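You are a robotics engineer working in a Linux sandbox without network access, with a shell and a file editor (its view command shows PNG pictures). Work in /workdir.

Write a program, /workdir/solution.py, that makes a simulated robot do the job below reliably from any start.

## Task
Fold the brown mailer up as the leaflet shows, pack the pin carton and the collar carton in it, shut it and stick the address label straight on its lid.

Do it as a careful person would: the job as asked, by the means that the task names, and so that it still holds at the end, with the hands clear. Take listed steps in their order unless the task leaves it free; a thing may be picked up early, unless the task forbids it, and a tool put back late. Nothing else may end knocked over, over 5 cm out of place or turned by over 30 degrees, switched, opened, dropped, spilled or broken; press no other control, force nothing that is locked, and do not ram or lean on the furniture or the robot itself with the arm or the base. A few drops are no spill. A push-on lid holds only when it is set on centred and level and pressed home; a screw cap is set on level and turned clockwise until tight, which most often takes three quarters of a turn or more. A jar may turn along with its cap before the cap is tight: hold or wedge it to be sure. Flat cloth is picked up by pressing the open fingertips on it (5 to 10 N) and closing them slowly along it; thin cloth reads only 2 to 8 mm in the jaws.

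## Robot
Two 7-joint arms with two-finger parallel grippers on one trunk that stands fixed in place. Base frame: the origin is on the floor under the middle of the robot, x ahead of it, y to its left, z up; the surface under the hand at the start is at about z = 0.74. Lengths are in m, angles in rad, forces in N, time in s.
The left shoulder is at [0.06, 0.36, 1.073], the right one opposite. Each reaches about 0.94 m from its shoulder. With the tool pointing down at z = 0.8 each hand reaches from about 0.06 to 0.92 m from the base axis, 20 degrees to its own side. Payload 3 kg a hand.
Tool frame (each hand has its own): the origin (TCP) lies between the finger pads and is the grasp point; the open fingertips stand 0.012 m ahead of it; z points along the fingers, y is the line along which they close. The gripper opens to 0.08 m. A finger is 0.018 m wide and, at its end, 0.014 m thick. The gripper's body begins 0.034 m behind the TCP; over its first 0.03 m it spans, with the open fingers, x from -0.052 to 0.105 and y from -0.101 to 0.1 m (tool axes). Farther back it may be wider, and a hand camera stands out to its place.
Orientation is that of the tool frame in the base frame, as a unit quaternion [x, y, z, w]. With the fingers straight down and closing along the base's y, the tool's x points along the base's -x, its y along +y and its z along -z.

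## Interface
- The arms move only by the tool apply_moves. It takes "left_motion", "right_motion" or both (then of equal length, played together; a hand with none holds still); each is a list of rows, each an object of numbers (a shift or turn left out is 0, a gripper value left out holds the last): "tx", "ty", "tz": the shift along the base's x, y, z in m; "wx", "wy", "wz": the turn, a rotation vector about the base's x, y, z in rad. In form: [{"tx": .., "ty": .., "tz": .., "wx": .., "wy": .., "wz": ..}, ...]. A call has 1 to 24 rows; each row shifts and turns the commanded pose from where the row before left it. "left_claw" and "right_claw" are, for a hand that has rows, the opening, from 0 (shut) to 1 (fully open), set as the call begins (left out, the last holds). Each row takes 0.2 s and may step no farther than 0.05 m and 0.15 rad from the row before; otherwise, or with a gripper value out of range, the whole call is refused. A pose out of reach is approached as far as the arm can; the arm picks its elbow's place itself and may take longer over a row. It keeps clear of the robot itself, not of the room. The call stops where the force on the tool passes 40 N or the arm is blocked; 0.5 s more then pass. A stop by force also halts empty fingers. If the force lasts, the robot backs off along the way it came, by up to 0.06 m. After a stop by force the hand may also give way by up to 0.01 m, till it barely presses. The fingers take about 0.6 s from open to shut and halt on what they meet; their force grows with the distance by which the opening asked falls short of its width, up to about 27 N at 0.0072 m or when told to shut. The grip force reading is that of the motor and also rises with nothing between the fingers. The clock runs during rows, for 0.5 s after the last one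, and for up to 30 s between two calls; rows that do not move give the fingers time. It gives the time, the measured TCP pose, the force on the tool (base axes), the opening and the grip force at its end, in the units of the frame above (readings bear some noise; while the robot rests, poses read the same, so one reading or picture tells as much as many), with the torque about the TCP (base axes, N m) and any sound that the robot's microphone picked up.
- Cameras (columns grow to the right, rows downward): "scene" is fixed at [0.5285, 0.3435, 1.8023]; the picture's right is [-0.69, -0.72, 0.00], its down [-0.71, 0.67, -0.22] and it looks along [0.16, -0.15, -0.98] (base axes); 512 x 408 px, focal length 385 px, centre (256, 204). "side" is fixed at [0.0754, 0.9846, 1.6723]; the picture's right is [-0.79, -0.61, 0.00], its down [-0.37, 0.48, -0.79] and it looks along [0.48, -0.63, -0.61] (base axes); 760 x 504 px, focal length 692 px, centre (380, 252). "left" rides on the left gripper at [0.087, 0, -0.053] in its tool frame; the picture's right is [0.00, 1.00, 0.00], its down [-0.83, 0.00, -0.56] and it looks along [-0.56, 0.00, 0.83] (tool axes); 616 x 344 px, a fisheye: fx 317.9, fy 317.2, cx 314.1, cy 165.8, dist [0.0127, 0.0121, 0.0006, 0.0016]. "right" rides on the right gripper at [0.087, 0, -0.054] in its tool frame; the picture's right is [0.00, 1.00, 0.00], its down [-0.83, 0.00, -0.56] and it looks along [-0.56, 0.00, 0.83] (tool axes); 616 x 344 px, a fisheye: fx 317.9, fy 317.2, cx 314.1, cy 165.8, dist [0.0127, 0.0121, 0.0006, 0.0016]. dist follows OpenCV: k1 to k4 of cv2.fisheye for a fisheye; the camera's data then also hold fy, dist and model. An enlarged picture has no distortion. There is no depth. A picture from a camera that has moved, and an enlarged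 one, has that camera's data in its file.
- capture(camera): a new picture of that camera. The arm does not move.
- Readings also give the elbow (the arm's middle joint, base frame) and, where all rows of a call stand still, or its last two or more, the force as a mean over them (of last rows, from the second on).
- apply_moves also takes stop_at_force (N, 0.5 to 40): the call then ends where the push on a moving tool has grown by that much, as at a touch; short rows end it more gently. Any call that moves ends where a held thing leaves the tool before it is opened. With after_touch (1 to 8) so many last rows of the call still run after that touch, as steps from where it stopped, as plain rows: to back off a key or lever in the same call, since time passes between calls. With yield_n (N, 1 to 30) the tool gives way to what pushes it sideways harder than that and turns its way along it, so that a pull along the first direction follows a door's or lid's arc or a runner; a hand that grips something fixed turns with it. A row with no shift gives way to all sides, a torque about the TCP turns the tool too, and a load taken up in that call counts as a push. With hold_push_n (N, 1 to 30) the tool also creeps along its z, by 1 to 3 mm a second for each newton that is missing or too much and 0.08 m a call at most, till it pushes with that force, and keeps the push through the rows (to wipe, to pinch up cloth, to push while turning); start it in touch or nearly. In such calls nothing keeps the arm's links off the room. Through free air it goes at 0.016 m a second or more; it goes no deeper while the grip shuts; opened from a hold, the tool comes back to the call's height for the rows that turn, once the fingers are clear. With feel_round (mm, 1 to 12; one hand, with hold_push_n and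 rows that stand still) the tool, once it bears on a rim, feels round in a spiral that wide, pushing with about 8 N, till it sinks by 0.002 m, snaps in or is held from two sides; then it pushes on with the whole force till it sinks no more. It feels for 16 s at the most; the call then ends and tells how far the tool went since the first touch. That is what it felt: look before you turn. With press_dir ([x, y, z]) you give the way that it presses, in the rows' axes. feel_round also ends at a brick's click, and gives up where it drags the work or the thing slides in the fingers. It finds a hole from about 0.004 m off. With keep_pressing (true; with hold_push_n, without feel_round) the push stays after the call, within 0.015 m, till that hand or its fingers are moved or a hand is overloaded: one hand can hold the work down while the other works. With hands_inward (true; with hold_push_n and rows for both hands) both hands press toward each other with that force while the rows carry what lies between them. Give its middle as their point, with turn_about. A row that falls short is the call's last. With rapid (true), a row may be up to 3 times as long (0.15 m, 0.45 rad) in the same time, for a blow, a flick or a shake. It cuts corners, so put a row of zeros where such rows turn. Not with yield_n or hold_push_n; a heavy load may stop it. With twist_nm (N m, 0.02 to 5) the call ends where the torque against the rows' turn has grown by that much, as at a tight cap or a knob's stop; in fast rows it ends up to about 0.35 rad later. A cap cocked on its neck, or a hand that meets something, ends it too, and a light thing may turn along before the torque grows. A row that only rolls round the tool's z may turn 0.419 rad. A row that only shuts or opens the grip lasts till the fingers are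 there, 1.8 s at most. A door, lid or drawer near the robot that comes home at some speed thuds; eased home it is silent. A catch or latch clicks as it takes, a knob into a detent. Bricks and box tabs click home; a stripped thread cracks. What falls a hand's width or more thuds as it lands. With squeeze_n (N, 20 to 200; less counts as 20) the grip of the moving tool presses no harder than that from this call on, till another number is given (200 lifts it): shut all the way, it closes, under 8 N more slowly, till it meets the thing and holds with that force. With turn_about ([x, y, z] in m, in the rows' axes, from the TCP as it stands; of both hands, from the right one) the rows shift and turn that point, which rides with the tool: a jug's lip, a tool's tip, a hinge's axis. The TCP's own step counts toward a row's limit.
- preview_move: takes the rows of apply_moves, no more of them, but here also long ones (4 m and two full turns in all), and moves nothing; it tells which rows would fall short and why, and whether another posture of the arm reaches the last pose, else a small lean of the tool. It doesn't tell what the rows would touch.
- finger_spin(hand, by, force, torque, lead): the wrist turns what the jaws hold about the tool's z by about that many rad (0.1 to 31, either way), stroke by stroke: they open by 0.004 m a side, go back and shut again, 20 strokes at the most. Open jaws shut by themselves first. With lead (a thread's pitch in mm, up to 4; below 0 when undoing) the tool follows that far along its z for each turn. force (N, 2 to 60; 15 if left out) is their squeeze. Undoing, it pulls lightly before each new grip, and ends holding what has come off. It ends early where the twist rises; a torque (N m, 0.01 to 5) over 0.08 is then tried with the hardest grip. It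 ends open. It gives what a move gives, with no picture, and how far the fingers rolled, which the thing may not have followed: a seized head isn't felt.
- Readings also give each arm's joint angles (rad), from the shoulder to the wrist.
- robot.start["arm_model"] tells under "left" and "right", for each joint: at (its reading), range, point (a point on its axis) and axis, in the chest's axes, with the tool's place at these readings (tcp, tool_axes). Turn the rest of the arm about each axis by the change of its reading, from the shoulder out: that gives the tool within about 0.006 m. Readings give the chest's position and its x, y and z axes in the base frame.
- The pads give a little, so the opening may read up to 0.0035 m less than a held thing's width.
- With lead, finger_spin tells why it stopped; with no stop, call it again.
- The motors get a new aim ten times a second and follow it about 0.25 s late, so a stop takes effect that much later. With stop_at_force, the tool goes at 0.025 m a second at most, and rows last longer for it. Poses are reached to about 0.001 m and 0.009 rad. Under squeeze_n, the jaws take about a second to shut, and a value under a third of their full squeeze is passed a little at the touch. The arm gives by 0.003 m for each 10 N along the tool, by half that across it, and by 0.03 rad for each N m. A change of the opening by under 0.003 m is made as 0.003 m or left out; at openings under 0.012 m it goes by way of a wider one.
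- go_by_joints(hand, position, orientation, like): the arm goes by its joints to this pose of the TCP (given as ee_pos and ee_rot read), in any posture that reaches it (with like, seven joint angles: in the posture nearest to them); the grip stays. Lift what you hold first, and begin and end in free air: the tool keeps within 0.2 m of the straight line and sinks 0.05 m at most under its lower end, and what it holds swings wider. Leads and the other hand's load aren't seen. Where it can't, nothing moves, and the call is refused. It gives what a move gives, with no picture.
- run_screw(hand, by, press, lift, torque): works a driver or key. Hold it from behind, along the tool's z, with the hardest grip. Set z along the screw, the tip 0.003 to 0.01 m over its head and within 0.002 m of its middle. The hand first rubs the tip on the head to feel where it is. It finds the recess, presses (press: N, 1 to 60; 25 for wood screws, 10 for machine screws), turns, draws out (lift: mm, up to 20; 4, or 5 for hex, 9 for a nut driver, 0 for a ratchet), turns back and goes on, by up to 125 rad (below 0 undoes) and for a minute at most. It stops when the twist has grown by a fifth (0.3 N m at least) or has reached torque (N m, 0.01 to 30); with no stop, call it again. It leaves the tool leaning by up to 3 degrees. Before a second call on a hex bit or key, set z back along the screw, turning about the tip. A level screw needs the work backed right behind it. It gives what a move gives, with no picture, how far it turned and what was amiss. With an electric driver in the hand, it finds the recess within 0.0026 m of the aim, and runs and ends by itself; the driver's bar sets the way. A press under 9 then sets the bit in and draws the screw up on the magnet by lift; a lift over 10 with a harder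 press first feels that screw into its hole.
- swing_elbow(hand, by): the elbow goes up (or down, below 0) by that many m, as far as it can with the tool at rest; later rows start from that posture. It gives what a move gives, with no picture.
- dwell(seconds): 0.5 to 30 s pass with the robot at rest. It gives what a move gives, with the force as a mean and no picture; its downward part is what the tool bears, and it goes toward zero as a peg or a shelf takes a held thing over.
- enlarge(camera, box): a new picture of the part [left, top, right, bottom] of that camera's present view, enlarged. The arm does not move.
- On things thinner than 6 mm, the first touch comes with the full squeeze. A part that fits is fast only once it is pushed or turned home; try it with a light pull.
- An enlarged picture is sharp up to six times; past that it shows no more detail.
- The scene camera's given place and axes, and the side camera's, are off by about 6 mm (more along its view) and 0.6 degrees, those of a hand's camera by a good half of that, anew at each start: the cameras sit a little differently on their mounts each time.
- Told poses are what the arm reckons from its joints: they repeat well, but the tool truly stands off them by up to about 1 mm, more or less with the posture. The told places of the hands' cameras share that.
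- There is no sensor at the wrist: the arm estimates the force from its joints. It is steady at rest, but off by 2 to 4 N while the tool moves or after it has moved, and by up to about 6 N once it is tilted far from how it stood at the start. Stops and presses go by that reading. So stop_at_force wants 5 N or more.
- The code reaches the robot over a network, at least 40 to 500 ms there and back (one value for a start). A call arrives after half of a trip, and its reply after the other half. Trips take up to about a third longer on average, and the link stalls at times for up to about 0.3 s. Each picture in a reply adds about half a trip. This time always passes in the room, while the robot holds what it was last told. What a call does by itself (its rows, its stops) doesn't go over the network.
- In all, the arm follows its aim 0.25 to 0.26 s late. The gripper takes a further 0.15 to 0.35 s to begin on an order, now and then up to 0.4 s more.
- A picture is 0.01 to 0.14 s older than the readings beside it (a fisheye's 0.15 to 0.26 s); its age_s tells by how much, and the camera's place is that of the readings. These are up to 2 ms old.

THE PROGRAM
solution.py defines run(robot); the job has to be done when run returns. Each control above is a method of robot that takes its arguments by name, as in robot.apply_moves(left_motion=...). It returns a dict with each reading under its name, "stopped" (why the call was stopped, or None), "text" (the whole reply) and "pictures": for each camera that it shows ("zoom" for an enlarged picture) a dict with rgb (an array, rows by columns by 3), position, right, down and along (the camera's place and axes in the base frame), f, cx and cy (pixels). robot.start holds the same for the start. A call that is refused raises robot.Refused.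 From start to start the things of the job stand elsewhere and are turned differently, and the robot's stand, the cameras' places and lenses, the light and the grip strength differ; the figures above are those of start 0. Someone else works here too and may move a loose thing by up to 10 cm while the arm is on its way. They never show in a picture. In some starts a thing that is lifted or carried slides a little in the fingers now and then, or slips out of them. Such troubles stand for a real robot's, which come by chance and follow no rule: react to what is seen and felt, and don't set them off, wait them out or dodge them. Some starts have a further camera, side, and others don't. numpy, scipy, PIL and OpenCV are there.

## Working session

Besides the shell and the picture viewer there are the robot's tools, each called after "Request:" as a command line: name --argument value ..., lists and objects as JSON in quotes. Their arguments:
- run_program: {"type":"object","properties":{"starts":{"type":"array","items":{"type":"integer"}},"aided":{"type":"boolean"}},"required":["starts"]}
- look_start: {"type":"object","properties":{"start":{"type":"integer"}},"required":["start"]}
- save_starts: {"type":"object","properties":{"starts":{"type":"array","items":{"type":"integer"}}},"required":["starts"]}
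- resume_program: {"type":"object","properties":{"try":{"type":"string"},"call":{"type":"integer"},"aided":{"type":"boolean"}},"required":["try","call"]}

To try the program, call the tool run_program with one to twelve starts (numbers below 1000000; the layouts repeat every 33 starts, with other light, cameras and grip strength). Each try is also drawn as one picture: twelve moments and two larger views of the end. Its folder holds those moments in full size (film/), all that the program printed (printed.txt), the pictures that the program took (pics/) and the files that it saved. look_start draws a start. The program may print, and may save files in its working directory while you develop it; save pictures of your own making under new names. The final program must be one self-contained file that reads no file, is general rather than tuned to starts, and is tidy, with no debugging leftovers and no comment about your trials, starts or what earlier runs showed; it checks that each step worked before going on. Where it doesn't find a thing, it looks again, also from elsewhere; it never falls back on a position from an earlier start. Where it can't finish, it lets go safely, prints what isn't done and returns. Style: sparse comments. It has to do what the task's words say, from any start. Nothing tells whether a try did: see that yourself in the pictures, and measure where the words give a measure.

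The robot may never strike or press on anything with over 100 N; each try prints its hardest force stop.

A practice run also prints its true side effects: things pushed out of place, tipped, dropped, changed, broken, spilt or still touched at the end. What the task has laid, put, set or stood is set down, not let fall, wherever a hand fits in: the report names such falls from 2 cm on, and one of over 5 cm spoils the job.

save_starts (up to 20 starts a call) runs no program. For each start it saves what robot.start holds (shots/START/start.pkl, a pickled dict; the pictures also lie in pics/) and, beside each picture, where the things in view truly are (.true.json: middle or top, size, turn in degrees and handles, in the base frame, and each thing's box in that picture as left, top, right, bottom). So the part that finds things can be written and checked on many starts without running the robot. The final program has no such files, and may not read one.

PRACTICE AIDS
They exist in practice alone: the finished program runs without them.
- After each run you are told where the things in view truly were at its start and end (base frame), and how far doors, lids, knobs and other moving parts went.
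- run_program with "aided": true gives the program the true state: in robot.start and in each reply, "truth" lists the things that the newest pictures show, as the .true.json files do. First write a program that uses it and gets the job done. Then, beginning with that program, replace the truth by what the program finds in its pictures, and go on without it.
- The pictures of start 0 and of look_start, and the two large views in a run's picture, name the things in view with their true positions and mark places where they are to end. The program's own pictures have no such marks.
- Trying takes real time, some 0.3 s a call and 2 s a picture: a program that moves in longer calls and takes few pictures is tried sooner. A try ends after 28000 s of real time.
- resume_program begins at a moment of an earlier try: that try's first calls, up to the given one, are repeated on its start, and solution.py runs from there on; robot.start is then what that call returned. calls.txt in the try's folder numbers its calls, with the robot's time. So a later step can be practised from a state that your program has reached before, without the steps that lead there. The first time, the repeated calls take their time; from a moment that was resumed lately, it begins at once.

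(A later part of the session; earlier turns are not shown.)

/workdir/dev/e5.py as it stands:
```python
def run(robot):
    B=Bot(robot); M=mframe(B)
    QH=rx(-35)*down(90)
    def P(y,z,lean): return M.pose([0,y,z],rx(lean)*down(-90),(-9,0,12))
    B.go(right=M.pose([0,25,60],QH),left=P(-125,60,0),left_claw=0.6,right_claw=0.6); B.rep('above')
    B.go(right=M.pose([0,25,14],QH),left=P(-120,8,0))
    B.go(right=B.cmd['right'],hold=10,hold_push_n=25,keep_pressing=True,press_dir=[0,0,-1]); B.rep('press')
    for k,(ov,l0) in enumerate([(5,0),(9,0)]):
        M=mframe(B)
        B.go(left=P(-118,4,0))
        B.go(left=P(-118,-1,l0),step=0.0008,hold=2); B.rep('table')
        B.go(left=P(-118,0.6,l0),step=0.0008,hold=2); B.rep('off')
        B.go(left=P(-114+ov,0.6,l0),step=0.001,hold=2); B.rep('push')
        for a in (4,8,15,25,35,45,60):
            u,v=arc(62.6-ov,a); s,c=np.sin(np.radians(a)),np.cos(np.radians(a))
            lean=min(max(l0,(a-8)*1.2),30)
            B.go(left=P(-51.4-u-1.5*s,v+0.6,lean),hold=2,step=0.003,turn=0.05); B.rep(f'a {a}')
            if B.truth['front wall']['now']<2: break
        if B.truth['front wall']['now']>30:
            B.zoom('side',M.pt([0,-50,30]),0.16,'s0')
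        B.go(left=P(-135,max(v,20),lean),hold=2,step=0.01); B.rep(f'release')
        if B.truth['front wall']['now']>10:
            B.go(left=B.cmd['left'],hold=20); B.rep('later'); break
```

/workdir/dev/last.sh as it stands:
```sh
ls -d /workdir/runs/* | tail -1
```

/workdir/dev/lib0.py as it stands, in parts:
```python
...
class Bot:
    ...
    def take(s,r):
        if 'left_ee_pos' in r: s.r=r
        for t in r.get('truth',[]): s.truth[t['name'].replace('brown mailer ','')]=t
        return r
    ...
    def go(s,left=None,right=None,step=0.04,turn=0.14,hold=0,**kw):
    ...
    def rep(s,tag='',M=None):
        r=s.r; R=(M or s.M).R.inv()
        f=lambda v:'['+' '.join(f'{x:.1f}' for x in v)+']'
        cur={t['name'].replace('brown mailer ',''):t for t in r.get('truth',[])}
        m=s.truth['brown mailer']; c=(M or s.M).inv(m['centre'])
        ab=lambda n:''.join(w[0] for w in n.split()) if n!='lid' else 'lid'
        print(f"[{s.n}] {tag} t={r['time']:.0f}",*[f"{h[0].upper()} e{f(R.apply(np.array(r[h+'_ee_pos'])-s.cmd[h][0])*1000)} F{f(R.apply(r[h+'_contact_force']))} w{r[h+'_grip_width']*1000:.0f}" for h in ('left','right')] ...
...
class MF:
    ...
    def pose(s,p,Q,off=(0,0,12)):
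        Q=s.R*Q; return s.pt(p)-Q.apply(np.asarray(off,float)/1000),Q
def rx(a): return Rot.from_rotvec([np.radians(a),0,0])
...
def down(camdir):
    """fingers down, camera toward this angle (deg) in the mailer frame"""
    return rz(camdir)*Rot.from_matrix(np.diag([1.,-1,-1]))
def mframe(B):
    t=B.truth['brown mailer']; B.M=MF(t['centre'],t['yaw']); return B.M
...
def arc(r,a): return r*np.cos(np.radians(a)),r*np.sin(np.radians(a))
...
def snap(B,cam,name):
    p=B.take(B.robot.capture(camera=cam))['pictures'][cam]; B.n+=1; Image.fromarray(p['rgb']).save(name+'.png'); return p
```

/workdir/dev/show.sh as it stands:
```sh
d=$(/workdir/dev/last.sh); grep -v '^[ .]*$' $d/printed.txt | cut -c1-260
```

Request:
run_program --starts '[20]' --aided true

```text
start 20: the program ran to its end; ended at 30 s after 15 calls; force stops 0; side effects: pk box is still touched; pk box lid is still touched; picture: runs/012_start20/film.png
truly, at the start (base frame, m): brown mailer middle [0.579, 0.04, 0.741], turned -162.0 degrees; pin carton middle [0.508, 0.348, 0.75], turned -19.0 degrees; brown mailer inside top [0.581, 0.036, 0.743], turned -162.0 degrees; collar carton middle [0.666, 0.304, 0.749], turned 103.0 degrees; address label middle [0.598, -0.353, 0.815], turned -55.0 degrees; brown mailer right lid wing middle [0.536, -0.148, 0.741], turned to 0.0 degrees (shut 90.0, open 0.0); brown mailer right back ear middle [0.503, -0.071, 0.741], turned to 0.0 degrees (shut 90.0, open 0.0); brown mailer lid middle [0.631, -0.116, 0.741], turned to -0.0 degrees (shut 90.0, open 0.0); brown mailer back wall middle [0.605, -0.039, 0.741], turned to -0.0 degrees (shut 90.0, open 0.0); brown mailer tuck flap middle [0.655, -0.19, 0.741], turned to -0.0 degrees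 (shut 90.0, open 0.0); brown mailer right outer wall middle [0.465, 0.002, 0.741], turned to -0.0 degrees (shut 90.0, open 0.0); brown mailer right wall top middle [0.432, -0.009, 0.741], turned to -0.0 degrees (shut 90.0, open 0.0); brown mailer right inner wall middle [0.4, -0.019, 0.741], turned to -0.0 degrees (shut 90.0, open 0.0); label feeder middle [0.634, -0.327, 0.777], turned -55.0 degrees; brown mailer left lid wing middle [0.726, -0.085, 0.741], turned to 0.0 degrees (shut 90.0, open 0.0); brown mailer front wall middle [0.553, 0.118, 0.741], turned to 0.0 degrees (shut 90.0, open 0.0)
truly, at the end (base frame, m): brown mailer middle [0.581, 0.039, 0.741], turned -162.0 degrees; pin carton middle [0.508, 0.348, 0.75], turned -19.0 degrees; brown mailer inside top [0.582, 0.035, 0.743], turned -162.0 degrees; collar carton middle [0.666, 0.304, 0.749], turned 103.0 degrees; address label middle [0.598, -0.353, 0.815], turned -55.0 degrees; brown mailer back wall middle [0.607, -0.04, 0.741], turned to 0.0 degrees (shut 90.0, open 0.0); brown mailer front wall middle [0.555, 0.117, 0.742], turned to 0.3 degrees (shut 90.0, open 0.0); brown mailer right back ear middle [0.504, -0.072, 0.742], turned to 0.1 degrees (shut 90.0, open 0.0); brown mailer left back ear middle [0.709, -0.005, 0.742], turned to 0.0 degrees (shut 90.0, open 0.0); brown mailer right outer wall middle [0.467, 0.001, 0.742], turned to 0.1 degrees (shut 90.0, open 0.0); brown mailer left outer wall middle [0.695, 0.076, 0.742], turned to 0.2 degrees (shut 90.0, open 0.0); brown mailer right front ear middle [0.453, 0.082, 0.742], turned to 0.0 degrees (shut 90.0, open 0.0); brown mailer left front ear middle [0.658, 0.15, 0.742], turned to 0.0 degrees (shut 90.0, open 0.0); brown mailer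 lid middle [0.632, -0.118, 0.742], turned to -0.0 degrees (shut 90.0, open 0.0); brown mailer right wall top middle [0.434, -0.01, 0.742], turned to -0.0 degrees (shut 90.0, open 0.0); brown mailer left wall top middle [0.728, 0.087, 0.742], turned to -0.0 degrees (shut 90.0, open 0.0)
truly, parts that move: brown mailer right lid wing turns from 90 (shut) to 0 (open) degrees: 0 at the start, 0 to 0 on the way, 0 at the end; brown mailer right back ear turns from 90 (shut) to 0 (open) degrees: 0 at the start, 0 to 0.1 on the way, 0.1 at the end; brown mailer lid turns from 90 (shut) to 0 (open) degrees: -0 at the start, -0 to -0 on the way, -0 at the end; brown mailer back wall turns from 90 (shut) to 0 (open) degrees: -0 at the start, -0 to 0.1 on the way, 0 at the end; brown mailer tuck flap turns from 90 (shut) to 0 (open) degrees: -0 at the start, -0 to -0 on the way, -0 at the end; brown mailer right outer wall turns from 90 (shut) to 0 (open) degrees: -0 at the start, -0 to 0.1 on the way, 0.1 at the end; brown mailer right wall top turns from 90 (shut) to 0 (open) degrees: -0 at the start, -0 to -0 on the way, -0 at the end; brown mailer right inner wall turns from 90 (shut) to 0 (open) degrees: -0 at the start, -0 to -0 on the way, -0 at the end
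[1] above t=3 L e[0.8 -0.2 0.2] F[0.4 -0.2 -0.3] w48 R e[0.3 -0.2 1.0] F[-1.6 0.3 0.0] w48 M 0,0,1 0 t0 
[3] press t=7 L e[0.9 -0.2 -0.4] F[0.5 0.0 0.3] w48 R e[-0.1 -0.4 -6.2] F[8.5 0.7 26.4] w48 M 0,0,1 0 t0 
[5] table t=11 L e[0.8 -0.1 1.1] F[0.8 -0.5 5.5] w48 R e[-0.2 -0.4 -6.2] F[7.3 0.7 23.7] w48 M 0,0,1 0 t0 
[6] off t=12 L e[1.2 -0.1 0.1] F[0.3 -0.3 1.2] w48 R e[-0.3 -0.5 -6.2] F[7.2 0.6 24.0] w48 M -1,0,1 0 t0 
[7] push t=15 L e[1.0 -5.0 0.1] F[1.8 -13.3 2.8] w48 R e[-0.4 -0.3 -6.2] F[6.8 0.8 23.4] w48 M -1,0,1 0 t0 
[8] a 4 t=16 L e[0.9 -5.1 -2.2] F[1.0 -12.7 -0.6] w48 R e[-0.5 -0.3 -6.2] F[6.9 1.1 23.8] w48 M -1,0,1 0 t0 fw=2
[9] release t=18 L e[1.3 -0.0 -0.5] F[-0.3 1.0 0.0] w48 R e[-0.5 -0.3 -6.2] F[6.8 0.8 23.8] w48 M -1,0,1 0 t0 
[11] table t=21 L e[1.1 0.3 1.2] F[0.5 -0.1 3.1] w48 R e[-0.8 -0.4 -5.9] F[7.9 0.8 26.1] w48 M 0,0,1 0 t0 
[12] off t=23 L e[1.1 0.0 0.0] F[0.6 0.5 0.9] w48 R e[-0.8 -0.4 -5.9] F[7.9 0.6 26.3] w48 M 0,0,1 0 t0 
[13] push t=26 L e[1.1 -8.8 -0.3] F[3.0 -22.3 5.0] w48 R e[-1.1 0.0 -5.9] F[5.2 1.5 24.9] w48 M 0,1,1 0 t0 
[14] a 4 t=28 L e[0.5 -7.7 -2.3] F[-0.1 -18.5 -1.0] w48 R e[-1.3 1.0 -5.9] F[4.8 2.3 24.8] w48 M -1,1,1 0 t0 fw=2
[15] release t=30 L e[1.1 0.2 0.1] F[0.3 1.0 -0.4] w48 R e[-1.4 1.1 -5.9] F[4.6 1.9 25.0] w48 M -1,1,1 0 t0
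```

```bash
cd /workdir && sed -i "s/if B.truth\['front wall'\]\['now'\]<2: break/if a>8 and B.truth['front wall']['now']<2: break/; s/\[(5,0),(9,0)\]/[(5,0),(8,0)]/" dev/e5.py && cat dev/lib0.py dev/e5.py > solution.py
```

```text
(no output)
```

Request:
run_program --starts '[20]' --aided true

```text
start 20: the program ran to its end; ended at 58 s after 29 calls; force stops 0; side effects: pk box is still touched; picture: runs/013_start20/film.png
truly, at the start (base frame, m): brown mailer middle [0.579, 0.04, 0.741], turned -162.0 degrees; pin carton middle [0.508, 0.348, 0.75], turned -19.0 degrees; brown mailer inside top [0.581, 0.036, 0.743], turned -162.0 degrees; collar carton middle [0.666, 0.304, 0.749], turned 103.0 degrees; address label middle [0.598, -0.353, 0.815], turned -55.0 degrees; brown mailer right lid wing middle [0.536, -0.148, 0.741], turned to 0.0 degrees (shut 90.0, open 0.0); brown mailer right back ear middle [0.503, -0.071, 0.741], turned to 0.0 degrees (shut 90.0, open 0.0); brown mailer lid middle [0.631, -0.116, 0.741], turned to -0.0 degrees (shut 90.0, open 0.0); brown mailer back wall middle [0.605, -0.039, 0.741], turned to -0.0 degrees (shut 90.0, open 0.0); brown mailer tuck flap middle [0.655, -0.19, 0.741], turned to -0.0 degrees (shut 90.0, open 0.0); brown mailer right outer wall middle [0.465, 0.002, 0.741], turned to -0.0 degrees (shut 90.0, open 0.0); brown mailer right wall top middle [0.432, -0.009, 0.741], turned to -0.0 degrees (shut 90.0, open 0.0); brown mailer right inner wall middle [0.4, -0.019, 0.741], turned to -0.0 degrees (shut 90.0, open 0.0); label feeder middle [0.634, -0.327, 0.777], turned -55.0 degrees; brown mailer left lid wing middle [0.726, -0.085, 0.741], turned to 0.0 degrees (shut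 90.0, open 0.0); brown mailer front wall middle [0.553, 0.118, 0.741], turned to 0.0 degrees (shut 90.0, open 0.0)
truly, at the end (base frame, m): brown mailer middle [0.581, 0.039, 0.741], turned -162.0 degrees; pin carton middle [0.508, 0.348, 0.75], turned -19.0 degrees; brown mailer inside top [0.582, 0.035, 0.743], turned -162.0 degrees; collar carton middle [0.666, 0.304, 0.749], turned 103.0 degrees; address label middle [0.598, -0.353, 0.815], turned -55.0 degrees; brown mailer back wall middle [0.607, -0.04, 0.741], turned to 0.0 degrees (shut 90.0, open 0.0); brown mailer front wall middle [0.556, 0.114, 0.756], turned to 27.8 degrees (shut 90.0, open 0.0); brown mailer right back ear middle [0.504, -0.072, 0.742], turned to 0.0 degrees (shut 90.0, open 0.0); brown mailer left back ear middle [0.709, -0.005, 0.742], turned to 0.0 degrees (shut 90.0, open 0.0); brown mailer right outer wall middle [0.467, 0.001, 0.742], turned to 0.0 degrees (shut 90.0, open 0.0); brown mailer left outer wall middle [0.695, 0.076, 0.742], turned to 0.0 degrees (shut 90.0, open 0.0); brown mailer right front ear middle [0.454, 0.079, 0.755], turned to -0.0 degrees (shut 90.0, open 0.0); brown mailer lid middle [0.632, -0.117, 0.742], turned to -0.0 degrees (shut 90.0, open 0.0); brown mailer left front ear middle [0.659, 0.147, 0.756], turned to 0.0 degrees (shut 90.0, open 0.0); brown mailer right wall top middle [0.434, -0.01, 0.742], turned to -0.0 degrees (shut 90.0, open 0.0); brown mailer left wall top middle [0.728, 0.087, 0.742], turned to -0.0 degrees (shut 90.0, open 0.0)
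truly, parts that move: brown mailer right lid wing turns from 90 (shut) to 0 (open) degrees: 0 at the start, 0 to 0 on the way, 0 at the end; brown mailer right back ear turns from 90 (shut) to 0 (open) degrees: 0 at the start, 0 to 0 on the way, 0 at the end; brown mailer lid turns from 90 (shut) to 0 (open) degrees: -0 at the start, -0 to -0 on the way, -0 at the end; brown mailer back wall turns from 90 (shut) to 0 (open) degrees: -0 at the start, -0 to -0 on the way, 0 at the end; brown mailer tuck flap turns from 90 (shut) to 0 (open) degrees: -0 at the start, -0 to -0 on the way, -0 at the end; brown mailer right outer wall turns from 90 (shut) to 0 (open) degrees: -0 at the start, -0 to -0 on the way, 0 at the end; brown mailer right wall top turns from 90 (shut) to 0 (open) degrees: -0 at the start, -0 to -0 on the way, -0 at the end; brown mailer right inner wall turns from 90 (shut) to 0 (open) degrees: -0 at the start, -0 to -0 on the way, -0 at the end
7] w48 M 0,0,1 0 t0 
[6] off t=12 L e[1.3 -0.1 -0.2] F[0.4 0.3 0.8] w48 R e[-0.3 -0.5 -6.2] F[7.1 0.5 23.9] w48 M -1,0,1 0 t0 
[7] push t=15 L e[0.7 -5.0 0.0] F[1.7 -13.4 2.9] w48 R e[-0.4 -0.3 -6.2] F[6.9 0.9 23.5] w48 M -1,0,1 0 t0 
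[8] a 4 t=16 L e[0.7 -4.9 -2.0] F[1.0 -12.7 -0.7] w48 R e[-0.5 -0.3 -6.2] F[6.9 1.1 23.7] w48 M -1,0,1 0 t0 fw=2
[9] a 8 t=18 L e[0.8 -4.9 -1.5] F[-1.2 -9.8 -1.6] w48 R e[-0.5 -0.2 -6.2] F[8.3 1.1 26.2] w48 M -1,0,1 0 t0 fw=6
[10] a 15 t=19 L e[0.8 -5.1 -1.5] F[1.1 -10.9 -1.8] w48 R e[-0.4 -0.1 -6.1] F[5.2 1.2 23.5] w48 M -1,0,1 0 t0 fw=12
[11] a 25 t=22 L e[0.5 -4.6 0.3] F[0.6 -12.1 0.1] w48 R e[-0.5 0.1 -6.1] F[5.3 1.5 25.1] w48 M -1,1,1 0 t0 fw=21
[12] a 35 t=23 L e[1.0 -0.0 -0.1] F[-0.5 -1.3 1.1] w48 R e[-0.6 0.2 -6.1] F[5.8 1.2 25.6] w48 M -1,1,1 0 t0 fw=7
[13] a 45 t=25 L e[0.8 0.1 -0.0] F[0.5 -1.1 -0.7] w48 R e[-0.6 0.2 -6.1] F[5.4 0.8 25.4] w48 M -1,1,1 0 t0 fw=7
[14] a 60 t=27 L e[1.4 -0.1 -0.2] F[-0.5 -1.8 0.1] w48 R e[-0.6 0.2 -6.1] F[5.2 0.5 25.2] w48 M -1,1,1 0 t0 fw=7
[15] release t=29 L e[1.0 -0.5 -0.2] F[0.1 0.8 0.0] w48 R e[-0.7 0.2 -6.1] F[5.4 0.9 25.4] w48 M -1,1,1 0 t0 fw=7
[17] table t=33 L e[0.9 -0.5 1.3] F[1.9 -1.2 5.2] w48 R e[-0.7 0.1 -6.1] F[5.0 0.5 25.1] w48 M 0,0,1 0 t0 fw=7
[18] off t=35 L e[1.8 -0.7 0.0] F[0.2 1.0 1.2] w48 R e[-0.7 0.1 -6.1] F[5.2 0.6 25.3] w48 M 0,0,1 0 t0 fw=7
[19] push t=38 L e[1.1 -7.8 -0.2] F[3.0 -19.2 4.4] w48 R e[-0.9 0.5 -6.1] F[4.6 1.2 24.7] w48 M -1,0,1 0 t0 fw=7
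[20] a 4 t=40 L e[1.3 -7.5 -1.7] F[0.2 -16.7 1.1] w48 R e[-1.0 0.6 -6.1] F[4.6 1.6 24.8] w48 M -1,0,1 0 t0 fw=9
[21] a 8 t=41 L e[1.2 -6.7 -1.2] F[2.0 -16.0 1.1] w48 R e[-1.1 0.7 -6.1] F[4.5 1.7 24.7] w48 M -1,0,1 0 t0 fw=13
[22] a 15 t=43 L e[1.0 -4.8 -0.9] F[0.9 -12.7 1.6] w48 R e[-1.2 0.9 -6.1] F[4.6 1.8 25.0] w48 M -1,0,1 0 t0 fw=20
[23] a 25 t=45 L e[1.0 -2.4 -0.7] F[0.5 -6.4 -1.6] w48 R e[-1.2 1.0 -6.1] F[4.5 2.0 25.2] w48 M -1,0,1 0 t0 fw=29
[24] a 35 t=47 L e[1.2 -0.4 -0.3] F[-1.5 -4.0 -1.4] w48 R e[-1.3 1.0 -6.1] F[4.5 1.8 25.1] w48 M -1,0,1 0 t0 fw=38
[25] a 45 t=48 L e[0.9 -1.0 -1.2] F[-1.8 -3.8 -1.6] w48 R e[-1.3 1.0 -6.1] F[4.4 1.8 25.2] w48 M -1,0,1 0 t0 fw=45
[26] a 60 t=50 L e[1.2 -0.9 -0.7] F[-1.4 -4.5 -1.2] w48 R e[-1.3 1.0 -6.1] F[4.3 1.9 24.9] w48 M -1,0,1 0 t0 fw=59
[28] release t=53 L e[0.8 0.1 -0.4] F[-0.5 1.1 0.7] w48 R e[-1.3 1.0 -6.1] F[4.2 1.7 25.0] w48 M -1,0,1 0 t0 fw=28
[29] later t=58 L e[0.7 0.1 -0.4] F[-0.4 1.0 0.9] w48 R e[-1.4 0.7 -6.1] F[3.9 1.8 24.9] w48 M -1,0,1 0 t0 fw=28
```

```bash
cd /workdir && cat > dev/e6.py <<'E'
def run(robot):
    B=Bot(robot); M=mframe(B)
    def P(r,a,lean):
        u,v=arc(r,a); s,c=np.sin(np.radians(a)),np.cos(np.radians(a))
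        return M.pose([0,-51.4-u-1.5*s,1.5+v-1.5*c],rx(lean)*down(-90),(-9,0,12))
    lean=lambda a: np.interp(a,[0,60,90,150],[40,50,55,20])
    now=28
    for top in (75,90,105,120,135,150,165):
        B.go(left=[P(52,a,lean(a)) for a in np.arange(now-8,top+1,1.0)[::-6][::-1]],step=0.02,hold=2); B.rep(f'top {top}')
        if top==135: B.go(left=B.cmd['left'],hold=20); B.rep('held')
        B.go(left=[P(52,a,lean(a)) for a in np.arange(top,max(25,top-75),-8)],step=0.02,hold=3); B.rep(f'back')
        now=B.truth['front wall']['now']
E
cat dev/lib0.py dev/e6.py > solution.py
```

```text
(no output)
```

Request:
resume_program --try "013_start20" --call 29 --aided true

```text
start 20: the program ran to its end; ended at 110 s after 15 calls; force stops 1, the hardest at 40 N; side effects: pk box is still touched; picture: runs/014_start20/film.png
truly, at the start (base frame, m): brown mailer middle [0.579, 0.04, 0.741], turned -162.0 degrees; pin carton middle [0.508, 0.348, 0.75], turned -19.0 degrees; brown mailer inside top [0.581, 0.036, 0.743], turned -162.0 degrees; collar carton middle [0.666, 0.304, 0.749], turned 103.0 degrees; address label middle [0.598, -0.353, 0.815], turned -55.0 degrees; brown mailer right lid wing middle [0.536, -0.148, 0.741], turned to 0.0 degrees (shut 90.0, open 0.0); brown mailer right back ear middle [0.503, -0.071, 0.741], turned to 0.0 degrees (shut 90.0, open 0.0); brown mailer lid middle [0.631, -0.116, 0.741], turned to -0.0 degrees (shut 90.0, open 0.0); brown mailer back wall middle [0.605, -0.039, 0.741], turned to -0.0 degrees (shut 90.0, open 0.0); brown mailer tuck flap middle [0.655, -0.19, 0.741], turned to -0.0 degrees (shut 90.0, open 0.0); brown mailer right outer wall middle [0.465, 0.002, 0.741], turned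 to -0.0 degrees (shut 90.0, open 0.0); brown mailer right wall top middle [0.432, -0.009, 0.741], turned to -0.0 degrees (shut 90.0, open 0.0); brown mailer right inner wall middle [0.4, -0.019, 0.741], turned to -0.0 degrees (shut 90.0, open 0.0); label feeder middle [0.634, -0.327, 0.777], turned -55.0 degrees; brown mailer left lid wing middle [0.726, -0.085, 0.741], turned to 0.0 degrees (shut 90.0, open 0.0); brown mailer front wall middle [0.553, 0.118, 0.741], turned to 0.0 degrees (shut 90.0, open 0.0)
truly, at the end (base frame, m): brown mailer middle [0.587, 0.021, 0.741], turned -162.0 degrees; pin carton middle [0.508, 0.348, 0.75], turned -19.0 degrees; brown mailer inside top [0.588, 0.017, 0.743], turned -162.0 degrees; collar carton middle [0.666, 0.304, 0.749], turned 103.0 degrees; address label middle [0.598, -0.353, 0.815], turned -55.0 degrees; brown mailer front wall middle [0.569, 0.076, 0.772], turned to 79.6 degrees (shut 90.0, open 0.0); brown mailer back wall middle [0.613, -0.058, 0.741], turned to 0.0 degrees (shut 90.0, open 0.0); brown mailer left front ear middle [0.67, 0.112, 0.77], turned to -9.5 degrees (shut 90.0, open 0.0); brown mailer right front ear middle [0.466, 0.046, 0.77], turned to -9.5 degrees (shut 90.0, open 0.0); brown mailer right outer wall middle [0.473, -0.016, 0.742], turned to 0.0 degrees (shut 90.0, open 0.0); brown mailer left outer wall middle [0.701, 0.058, 0.742], turned to 0.0 degrees (shut 90.0, open 0.0); brown mailer right back ear middle [0.51, -0.089, 0.742], turned to 0.1 degrees (shut 90.0, open 0.0); brown mailer left back ear middle [0.714, -0.023, 0.742], turned to 0.0 degrees (shut 90.0, open 0.0); brown mailer lid middle [0.638, -0.135, 0.742], turned to 0.0 degrees (shut 90.0, open 0.0); brown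 mailer right wall top middle [0.44, -0.026, 0.742], turned to 0.0 degrees (shut 90.0, open 0.0); brown mailer left wall top middle [0.734, 0.069, 0.742], turned to 0.0 degrees (shut 90.0, open 0.0)
truly, parts that move: brown mailer right lid wing turns from 90 (shut) to 0 (open) degrees: 0 at the start, 0 to 0 on the way, 0 at the end; brown mailer right back ear turns from 90 (shut) to 0 (open) degrees: 0 at the start, 0 to 0.1 on the way, 0.1 at the end; brown mailer lid turns from 90 (shut) to 0 (open) degrees: -0 at the start, -0 to 0.1 on the way, 0 at the end; brown mailer back wall turns from 90 (shut) to 0 (open) degrees: -0 at the start, -0 to 6 on the way, 0 at the end; brown mailer tuck flap turns from 90 (shut) to 0 (open) degrees: -0 at the start, -0 to -0 on the way, -0 at the end; brown mailer right outer wall turns from 90 (shut) to 0 (open) degrees: -0 at the start, -0 to 0.7 on the way, 0 at the end; brown mailer right wall top turns from 90 (shut) to 0 (open) degrees: -0 at the start, -0 to -0 on the way, 0 at the end; brown mailer right inner wall turns from 90 (shut) to 0 (open) degrees: -0 at the start, -0 to -0 on the way, -0 at the end
STOPPED stopped in row 4 (left hand): the force on the tool passed its limit at 40 N (the readings are from after the stop); the commanded pose is now the measured one
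[1] top 75 t=60 L e[0.0 0.0 0.0] F[-0.9 0.6 1.5] w48 R e[0.4 1.6 0.3] F[-1.0 0.8 0.6] w48 M 0,0,2 0 t0 fw=28
[2] back t=63 L e[0.6 3.1 4.2] F[-0.9 8.4 14.6] w48 R e[-0.2 1.3 0.5] F[-0.5 1.7 3.3] w48 M -1,1,2 0 t1 fw=33
[3] top 90 t=66 L e[-0.1 -0.4 0.7] F[-0.7 -4.2 -0.2] w48 R e[-0.3 1.5 2.6] F[1.9 3.3 8.1] w48 M -1,3,7 0 t6 bw=6 fw=80
[4] back t=69 L e[0.7 3.1 4.4] F[0.7 8.6 14.2] w48 R e[0.2 0.8 0.3] F[0.4 0.8 2.5] w48 M -0,2,1 0 t0 fw=39
[5] top 105 t=73 L e[0.3 -0.3 0.3] F[-0.2 -4.2 1.5] w48 R e[-0.3 1.8 1.4] F[1.2 2.7 5.0] w48 M -1,4,4 0 t3 bw=3 fw=99
[6] back t=76 L e[0.4 2.6 2.5] F[-0.4 6.0 10.9] w48 R e[0.2 0.8 0.4] F[0.7 1.4 1.7] w48 M -1,4,1 0 t0 fw=50
[7] top 120 t=80 L e[-0.3 0.1 0.1] F[-0.2 -3.7 1.9] w48 R e[-0.0 0.9 0.4] F[-0.3 1.0 2.7] w48 M -0,19,1 0 t0 fw=100
[8] back t=83 L e[0.1 0.4 -0.1] F[-0.8 1.2 1.9] w48 R e[0.0 0.7 0.4] F[-0.2 0.5 1.6] w48 M -0,19,1 0 t0 fw=53
[9] top 135 t=87 L e[-0.2 0.1 0.8] F[-0.8 -4.8 0.9] w48 R e[0.0 0.7 0.7] F[-1.5 -0.4 1.9] w48 M -0,19,2 0 t0 fw=117
[10] held t=92 L e[-0.2 0.1 0.8] F[-0.4 -4.7 1.2] w48 R e[0.0 0.7 0.7] F[-1.6 -0.5 2.0] w48 M -0,19,2 0 t0 fw=117
[11] back t=95 L e[-0.1 0.5 0.8] F[-1.0 -0.3 2.8] w48 R e[0.0 0.7 0.4] F[-1.5 -0.5 0.9] w48 M -0,19,1 0 t0 fw=67
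[12] top 150 t=100 L e[-1.0 0.5 2.4] F[-0.4 -2.9 4.0] w48 R e[0.0 0.7 0.4] F[-1.6 0.1 0.8] w48 M -0,19,1 0 t0 fw=134
[13] back t=103 L e[-0.6 0.8 0.7] F[-0.2 1.5 1.9] w48 R e[-0.1 0.4 0.4] F[-1.8 -1.1 1.0] w48 M -0,19,1 0 t0 fw=73
[14] top 165 t=107 L e[-1.4 0.7 8.9] F[3.7 -7.8 17.9] w48 R e[0.3 0.5 0.4] F[-1.5 0.2 0.5] w48 M -0,19,1 0 t0 fw=146 lfe=-24 rfe=-24
[15] back t=110 L e[-0.8 0.7 0.7] F[0.3 -0.6 1.0] w48 R e[-0.1 0.6 0.4] F[-1.7 -0.2 1.4] w48 M -0,19,1 0 t0 fw=80 lfe=-10 rfe=-10
```

```bash
cd /workdir && cat > dev/e6.py <<'E'
def run(robot):
    B=Bot(robot); M=mframe(B)
    def P(r,a,lean):
        u,v=arc(r,a); s,c=np.sin(np.radians(a)),np.cos(np.radians(a))
        return M.pose([0,-51.4-u-1.5*s,1.5+v-1.5*c],rx(lean)*down(-90),(-9,0,12))
    lean=lambda a: np.interp(a,[0,30,60,90,150],[30,30,50,55,25])
    QH=rx(-45)*down(90)
    B.go(right=M.pose([0,25,20],rx(-35)*down(90)))
    B.go(right=M.pose([0,85,12],QH))
    B.go(right=M.pose([0,85,2],QH),step=0.001,hold=2); B.rep('press')
    B.go(left=[P(70,22,30),P(58,26,30)],step=0.005)
    def sweep(a,b,tag,hold=2):
        B.go(left=[P(np.interp(x,[26,50],[58,52]),x,lean(x)) for x in np.linspace(a,b,int(abs(b-a)/5)+2)],step=0.02,hold=hold); B.rep(tag)
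    sweep(26,90,'90'); sweep(90,135,'135'); sweep(135,60,'back')
    for t in (3,10,30,30):
        sweep(60,135,'135',0); B.take(robot.dwell(seconds=t)); sweep(135,65,f'back after {t}')
    B.take(robot.dwell(seconds=30)); B.rep('rest')
    sweep(65,140,'140'); sweep(140,145,'145'); sweep(145,150,'150'); sweep(150,155,'155')
    B.take(robot.dwell(seconds=10))
    snap(B,'left','c0')
    sweep(155,65,'back')
    # reverse
    Q=down(-90)
    B.go(left=M.pose([0,-80,90],rx(30)*Q),left_claw=0); B.go(left=M.pose([0,-25,90],Q)); B.go(left=M.pose([0,-25,45],Q))
    for y,z in ((-62,42),(-76,30)):
        B.go(left=M.pose([0,y,z],Q),step=0.01,hold=2); B.rep('out')
        B.go(left=M.pose([0,-25,45],Q),step=0.01,hold=2); B.rep('in')
E
cat dev/lib0.py dev/e6.py > solution.py
```

```text
(no output)
```

Request:
resume_program --try "013_start20" --call 29 --aided true

```text
start 20: the program ran to its end; ended at 259 s after 35 calls; force stops 2, the hardest at 47 N; side effects: pk box lid is still touched; picture: runs/015_start20/film.png
truly, at the start (base frame, m): brown mailer middle [0.579, 0.04, 0.741], turned -162.0 degrees; pin carton middle [0.508, 0.348, 0.75], turned -19.0 degrees; brown mailer inside top [0.581, 0.036, 0.743], turned -162.0 degrees; collar carton middle [0.666, 0.304, 0.749], turned 103.0 degrees; address label middle [0.598, -0.353, 0.815], turned -55.0 degrees; brown mailer right lid wing middle [0.536, -0.148, 0.741], turned to 0.0 degrees (shut 90.0, open 0.0); brown mailer right back ear middle [0.503, -0.071, 0.741], turned to 0.0 degrees (shut 90.0, open 0.0); brown mailer lid middle [0.631, -0.116, 0.741], turned to -0.0 degrees (shut 90.0, open 0.0); brown mailer back wall middle [0.605, -0.039, 0.741], turned to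 -0.0 degrees (shut 90.0, open 0.0); brown mailer tuck flap middle [0.655, -0.19, 0.741], turned to -0.0 degrees (shut 90.0, open 0.0); brown mailer right outer wall middle [0.465, 0.002, 0.741], turned to -0.0 degrees (shut 90.0, open 0.0); brown mailer right wall top middle [0.432, -0.009, 0.741], turned to -0.0 degrees (shut 90.0, open 0.0); brown mailer right inner wall middle [0.4, -0.019, 0.741], turned to -0.0 degrees (shut 90.0, open 0.0); label feeder middle [0.634, -0.327, 0.777], turned -55.0 degrees; brown mailer left lid wing middle [0.726, -0.085, 0.741], turned to 0.0 degrees (shut 90.0, open 0.0); brown mailer front wall middle [0.553, 0.118, 0.741], turned to 0.0 degrees (shut 90.0, open 0.0)
truly, at the end (base frame, m): brown mailer middle [0.595, 0.009, 0.743], turned -162.0 degrees; pin carton middle [0.508, 0.348, 0.75], turned -19.0 degrees; brown mailer inside top [0.596, 0.005, 0.745], turned -162.0 degrees; collar carton middle [0.666, 0.304, 0.749], turned 103.0 degrees; address label middle [0.597, -0.36, 0.815], turned -60.0 degrees; brown mailer front wall middle [0.573, 0.077, 0.769], turned to 47.7 degrees (shut 90.0, open 0.0); brown mailer back wall middle [0.621, -0.071, 0.741], turned to 2.1 degrees (shut 90.0, open 0.0); brown mailer right front ear middle [0.471, 0.043, 0.768], turned to 0.2 degrees (shut 90.0, open 0.0); brown mailer right back ear middle [0.518, -0.102, 0.742], turned to 0.1 degrees (shut 90.0, open 0.0); brown mailer left front ear middle [0.676, 0.109, 0.768], turned to 0.2 degrees (shut 90.0, open 0.0); brown mailer left back ear middle [0.722, -0.036, 0.742], turned to 0.1 degrees (shut 90.0, open 0.0); brown mailer lid middle [0.645, -0.148, 0.741], turned to 0.0 degrees (shut 90.0, open 0.0); brown mailer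 right outer wall middle [0.481, -0.028, 0.744], turned to 0.5 degrees (shut 90.0, open 0.0); brown mailer left outer wall middle [0.709, 0.045, 0.744], turned to 0.5 degrees (shut 90.0, open 0.0); brown mailer right lid wing middle [0.55, -0.178, 0.742], turned to 0.2 degrees (shut 90.0, open 0.0); brown mailer left lid wing middle [0.741, -0.117, 0.742], turned to 0.3 degrees (shut 90.0, open 0.0)
truly, parts that move: brown mailer right lid wing turns from 90 (shut) to 0 (open) degrees: 0 at the start, 0 to 0.2 on the way, 0.2 at the end; brown mailer right back ear turns from 90 (shut) to 0 (open) degrees: 0 at the start, 0 to 0.1 on the way, 0.1 at the end; brown mailer lid turns from 90 (shut) to 0 (open) degrees: -0 at the start, -0 to 12.1 on the way, 0 at the end; brown mailer back wall turns from 90 (shut) to 0 (open) degrees: -0 at the start, -0.1 to 16.5 on the way, 2.1 at the end; brown mailer tuck flap turns from 90 (shut) to 0 (open) degrees: -0 at the start, -0 to -0 on the way, -0 at the end; brown mailer right outer wall turns from 90 (shut) to 0 (open) degrees: -0 at the start, -0.5 to 1.2 on the way, 0.5 at the end; brown mailer right wall top turns from 90 (shut) to 0 (open) degrees: -0 at the start, -0 to -0 on the way, -0 at the end; brown mailer right inner wall turns from 90 (shut) to 0 (open) degrees: -0 at the start, -0 to -0 on the way, -0 at the end
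 -0.1] F[0.1 -5.0 1.2] w48 R e[-0.1 0.6 0.5] F[0.6 1.4 5.7] w48 M -0,19,39 0 t28 bw=16 fw=43 lid=12
[8] back t=82 L e[-0.9 0.3 -1.1] F[-0.9 0.5 1.5] w48 R e[-0.1 0.4 0.2] F[-0.2 1.1 4.2] w48 M -0,12,11 0 t7 bw=5 fw=30 lid=3
[9] 135 t=86 L e[-0.9 -1.3 -0.2] F[-0.1 -5.2 2.7] w48 R e[-0.3 1.3 0.3] F[-1.6 0.4 4.8] w48 M 0,20,36 0 t25 bw=14 fw=47 lid=11
[10] back after 3 t=94 L e[-0.5 0.3 -0.8] F[-0.7 0.8 1.9] w48 R e[-0.3 1.0 0.2] F[-1.2 1.4 4.2] w48 M 1,15,12 0 t8 bw=5 fw=31 lid=3
[11] 135 t=98 L e[-0.7 -0.3 -0.0] F[-0.3 -5.4 1.2] w48 R e[-0.5 1.4 0.5] F[-1.6 0.4 5.1] w48 M -0,22,37 0 t27 bw=16 fw=41 lid=11
[12] back after 10 t=112 L e[-0.6 0.0 -0.6] F[0.0 0.4 1.2] w48 R e[-0.4 1.1 0.2] F[-0.5 1.6 4.5] w48 M -0,16,11 0 t8 bw=6 fw=31 lid=2
[13] 135 t=116 L e[-1.3 -1.0 0.2] F[-0.4 -3.7 1.3] w48 R e[-0.4 1.2 0.3] F[-2.1 1.4 4.6] w48 M -1,24,36 0 t26 bw=16 fw=40 lid=10
[14] back after 30 t=151 L e[-0.5 -0.8 -0.5] F[0.2 0.8 1.5] w48 R e[-0.2 0.9 0.2] F[-1.9 1.2 4.7] w48 M -0,18,10 0 t8 bw=6 fw=30 lid=2
[15] 135 t=155 L e[-0.9 -0.9 -0.3] F[-0.4 -2.7 1.7] w48 R e[0.2 0.3 0.5] F[-0.8 0.9 5.5] w48 M -1,26,36 0 t27 bw=16 fw=37 lid=10
[16] back after 30 t=190 L e[-0.9 -1.4 -0.2] F[-0.1 1.3 1.5] w48 R e[0.4 0.2 0.5] F[0.3 0.1 5.8] w48 M -1,19,9 0 t8 bw=7 fw=30 lid=1
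[16] rest t=221 L e[-0.9 -1.3 -0.1] F[-0.2 1.2 1.5] w48 R e[0.4 0.2 0.5] F[0.5 0.2 5.9] w48 M -1,19,9 0 t8 bw=7 fw=30 lid=1
[17] 140 t=225 L e[-4.2 -11.6 1.2] F[-1.1 -26.1 7.3] w48 R e[0.6 0.1 0.4] F[-1.2 2.5 5.1] w48 M -5,34,12 0 t12 bw=12 fw=56 low=1 row=1
[18] 145 t=227 L e[-3.5 -4.8 1.2] F[-3.0 -11.2 4.3] w48 R e[0.6 0.0 0.3] F[-1.3 2.2 4.7] w48 M -4,34,10 0 t9 bw=9 fw=96 low=1 row=1
[19] 150 t=228 L e[-3.3 -4.4 1.4] F[-2.1 -9.2 3.4] w48 R e[0.6 0.0 0.4] F[-1.2 2.3 4.6] w48 M -4,34,8 0 t8 bw=8 fw=109 low=1 row=1
[20] 155 t=230 L e[-3.1 -5.0 0.7] F[-2.0 -9.2 4.3] w48 R e[0.6 0.0 0.3] F[-1.3 2.3 4.8] w48 M -4,33,7 0 t6 bw=6 fw=120 low=1 row=1
[22] back t=246 L e[-0.6 -0.6 -0.2] F[-1.2 0.5 2.3] w48 R e[0.8 -0.2 0.2] F[-0.3 2.0 5.4] w48 M -3,33,6 0 t5 bw=5 fw=72
[26] out t=253 L e[-0.7 -0.9 -0.6] F[0.6 2.9 1.8] w0 R e[0.8 -0.2 0.4] F[-0.7 1.2 4.9] w48 M -3,33,1 0 t0 fw=38
[27] in t=254 L e[-0.9 -0.2 15.0] F[8.3 -7.9 32.8] w0 R e[1.0 -0.2 0.6] F[-1.4 1.6 3.8] w48 M -3,33,1 0 t0 fw=77
[28] out t=257 L e[-0.9 -1.1 -0.1] F[0.3 2.8 2.0] w0 R e[0.7 -0.3 0.4] F[-0.6 1.3 4.7] w48 M -4,33,1 0 t0 fw=25
[29] in t=259 L e[-0.6 -0.7 -0.4] F[-0.5 -0.8 0.1] w0 R e[0.7 -0.2 0.4] F[-0.9 1.1 4.8] w48 M -4,33,3 0 t2 bw=2 fw=48
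```

```bash
cd /workdir; dev/show.sh | head -8
```

```text
STOPPED stopped in row 2 (right hand): the force on the tool passed its limit at 47 N (the readings are from after the stop); the commanded pose is now the measured one
STOPPED stopped in row 5 (right hand): the force on the tool passed its limit at 40 N (the readings are from after the stop); the commanded pose is now the measured one
[4] press t=68 L e[0.2 1.2 -0.3] F[0.8 0.7 1.6] w48 R e[0.0 0.0 0.0] F[-1.2 2.3 0.7] w48 M 0,0,2 0 t0 fw=28
[6] 90 t=74 L e[-0.0 -0.5 -1.1] F[-1.8 -1.0 1.3] w48 R e[0.0 0.0 0.5] F[-0.0 1.3 5.2] w48 M -0,5,29 0 t17 bw=6 fw=31 lid=10
[7] 135 t=77 L e[-0.8 -1.2 -0.1] F[0.1 -5.0 1.2] w48 R e[-0.1 0.6 0.5] F[0.6 1.4 5.7] w48 M -0,19,39 0 t28 bw=16 fw=43 lid=12
[8] back t=82 L e[-0.9 0.3 -1.1] F[-0.9 0.5 1.5] w48 R e[-0.1 0.4 0.2] F[-0.2 1.1 4.2] w48 M -0,12,11 0 t7 bw=5 fw=30 lid=3
[9] 135 t=86 L e[-0.9 -1.3 -0.2] F[-0.1 -5.2 2.7] w48 R e[-0.3 1.3 0.3] F[-1.6 0.4 4.8] w48 M 0,20,36 0 t25 bw=14 fw=47 lid=11
[10] back after 3 t=94 L e[-0.5 0.3 -0.8] F[-0.7 0.8 1.9] w48 R e[-0.3 1.0 0.2] F[-1.2 1.4 4.2] w48 M 1,15,12 0 t8 bw=5 fw=31 lid=3
```

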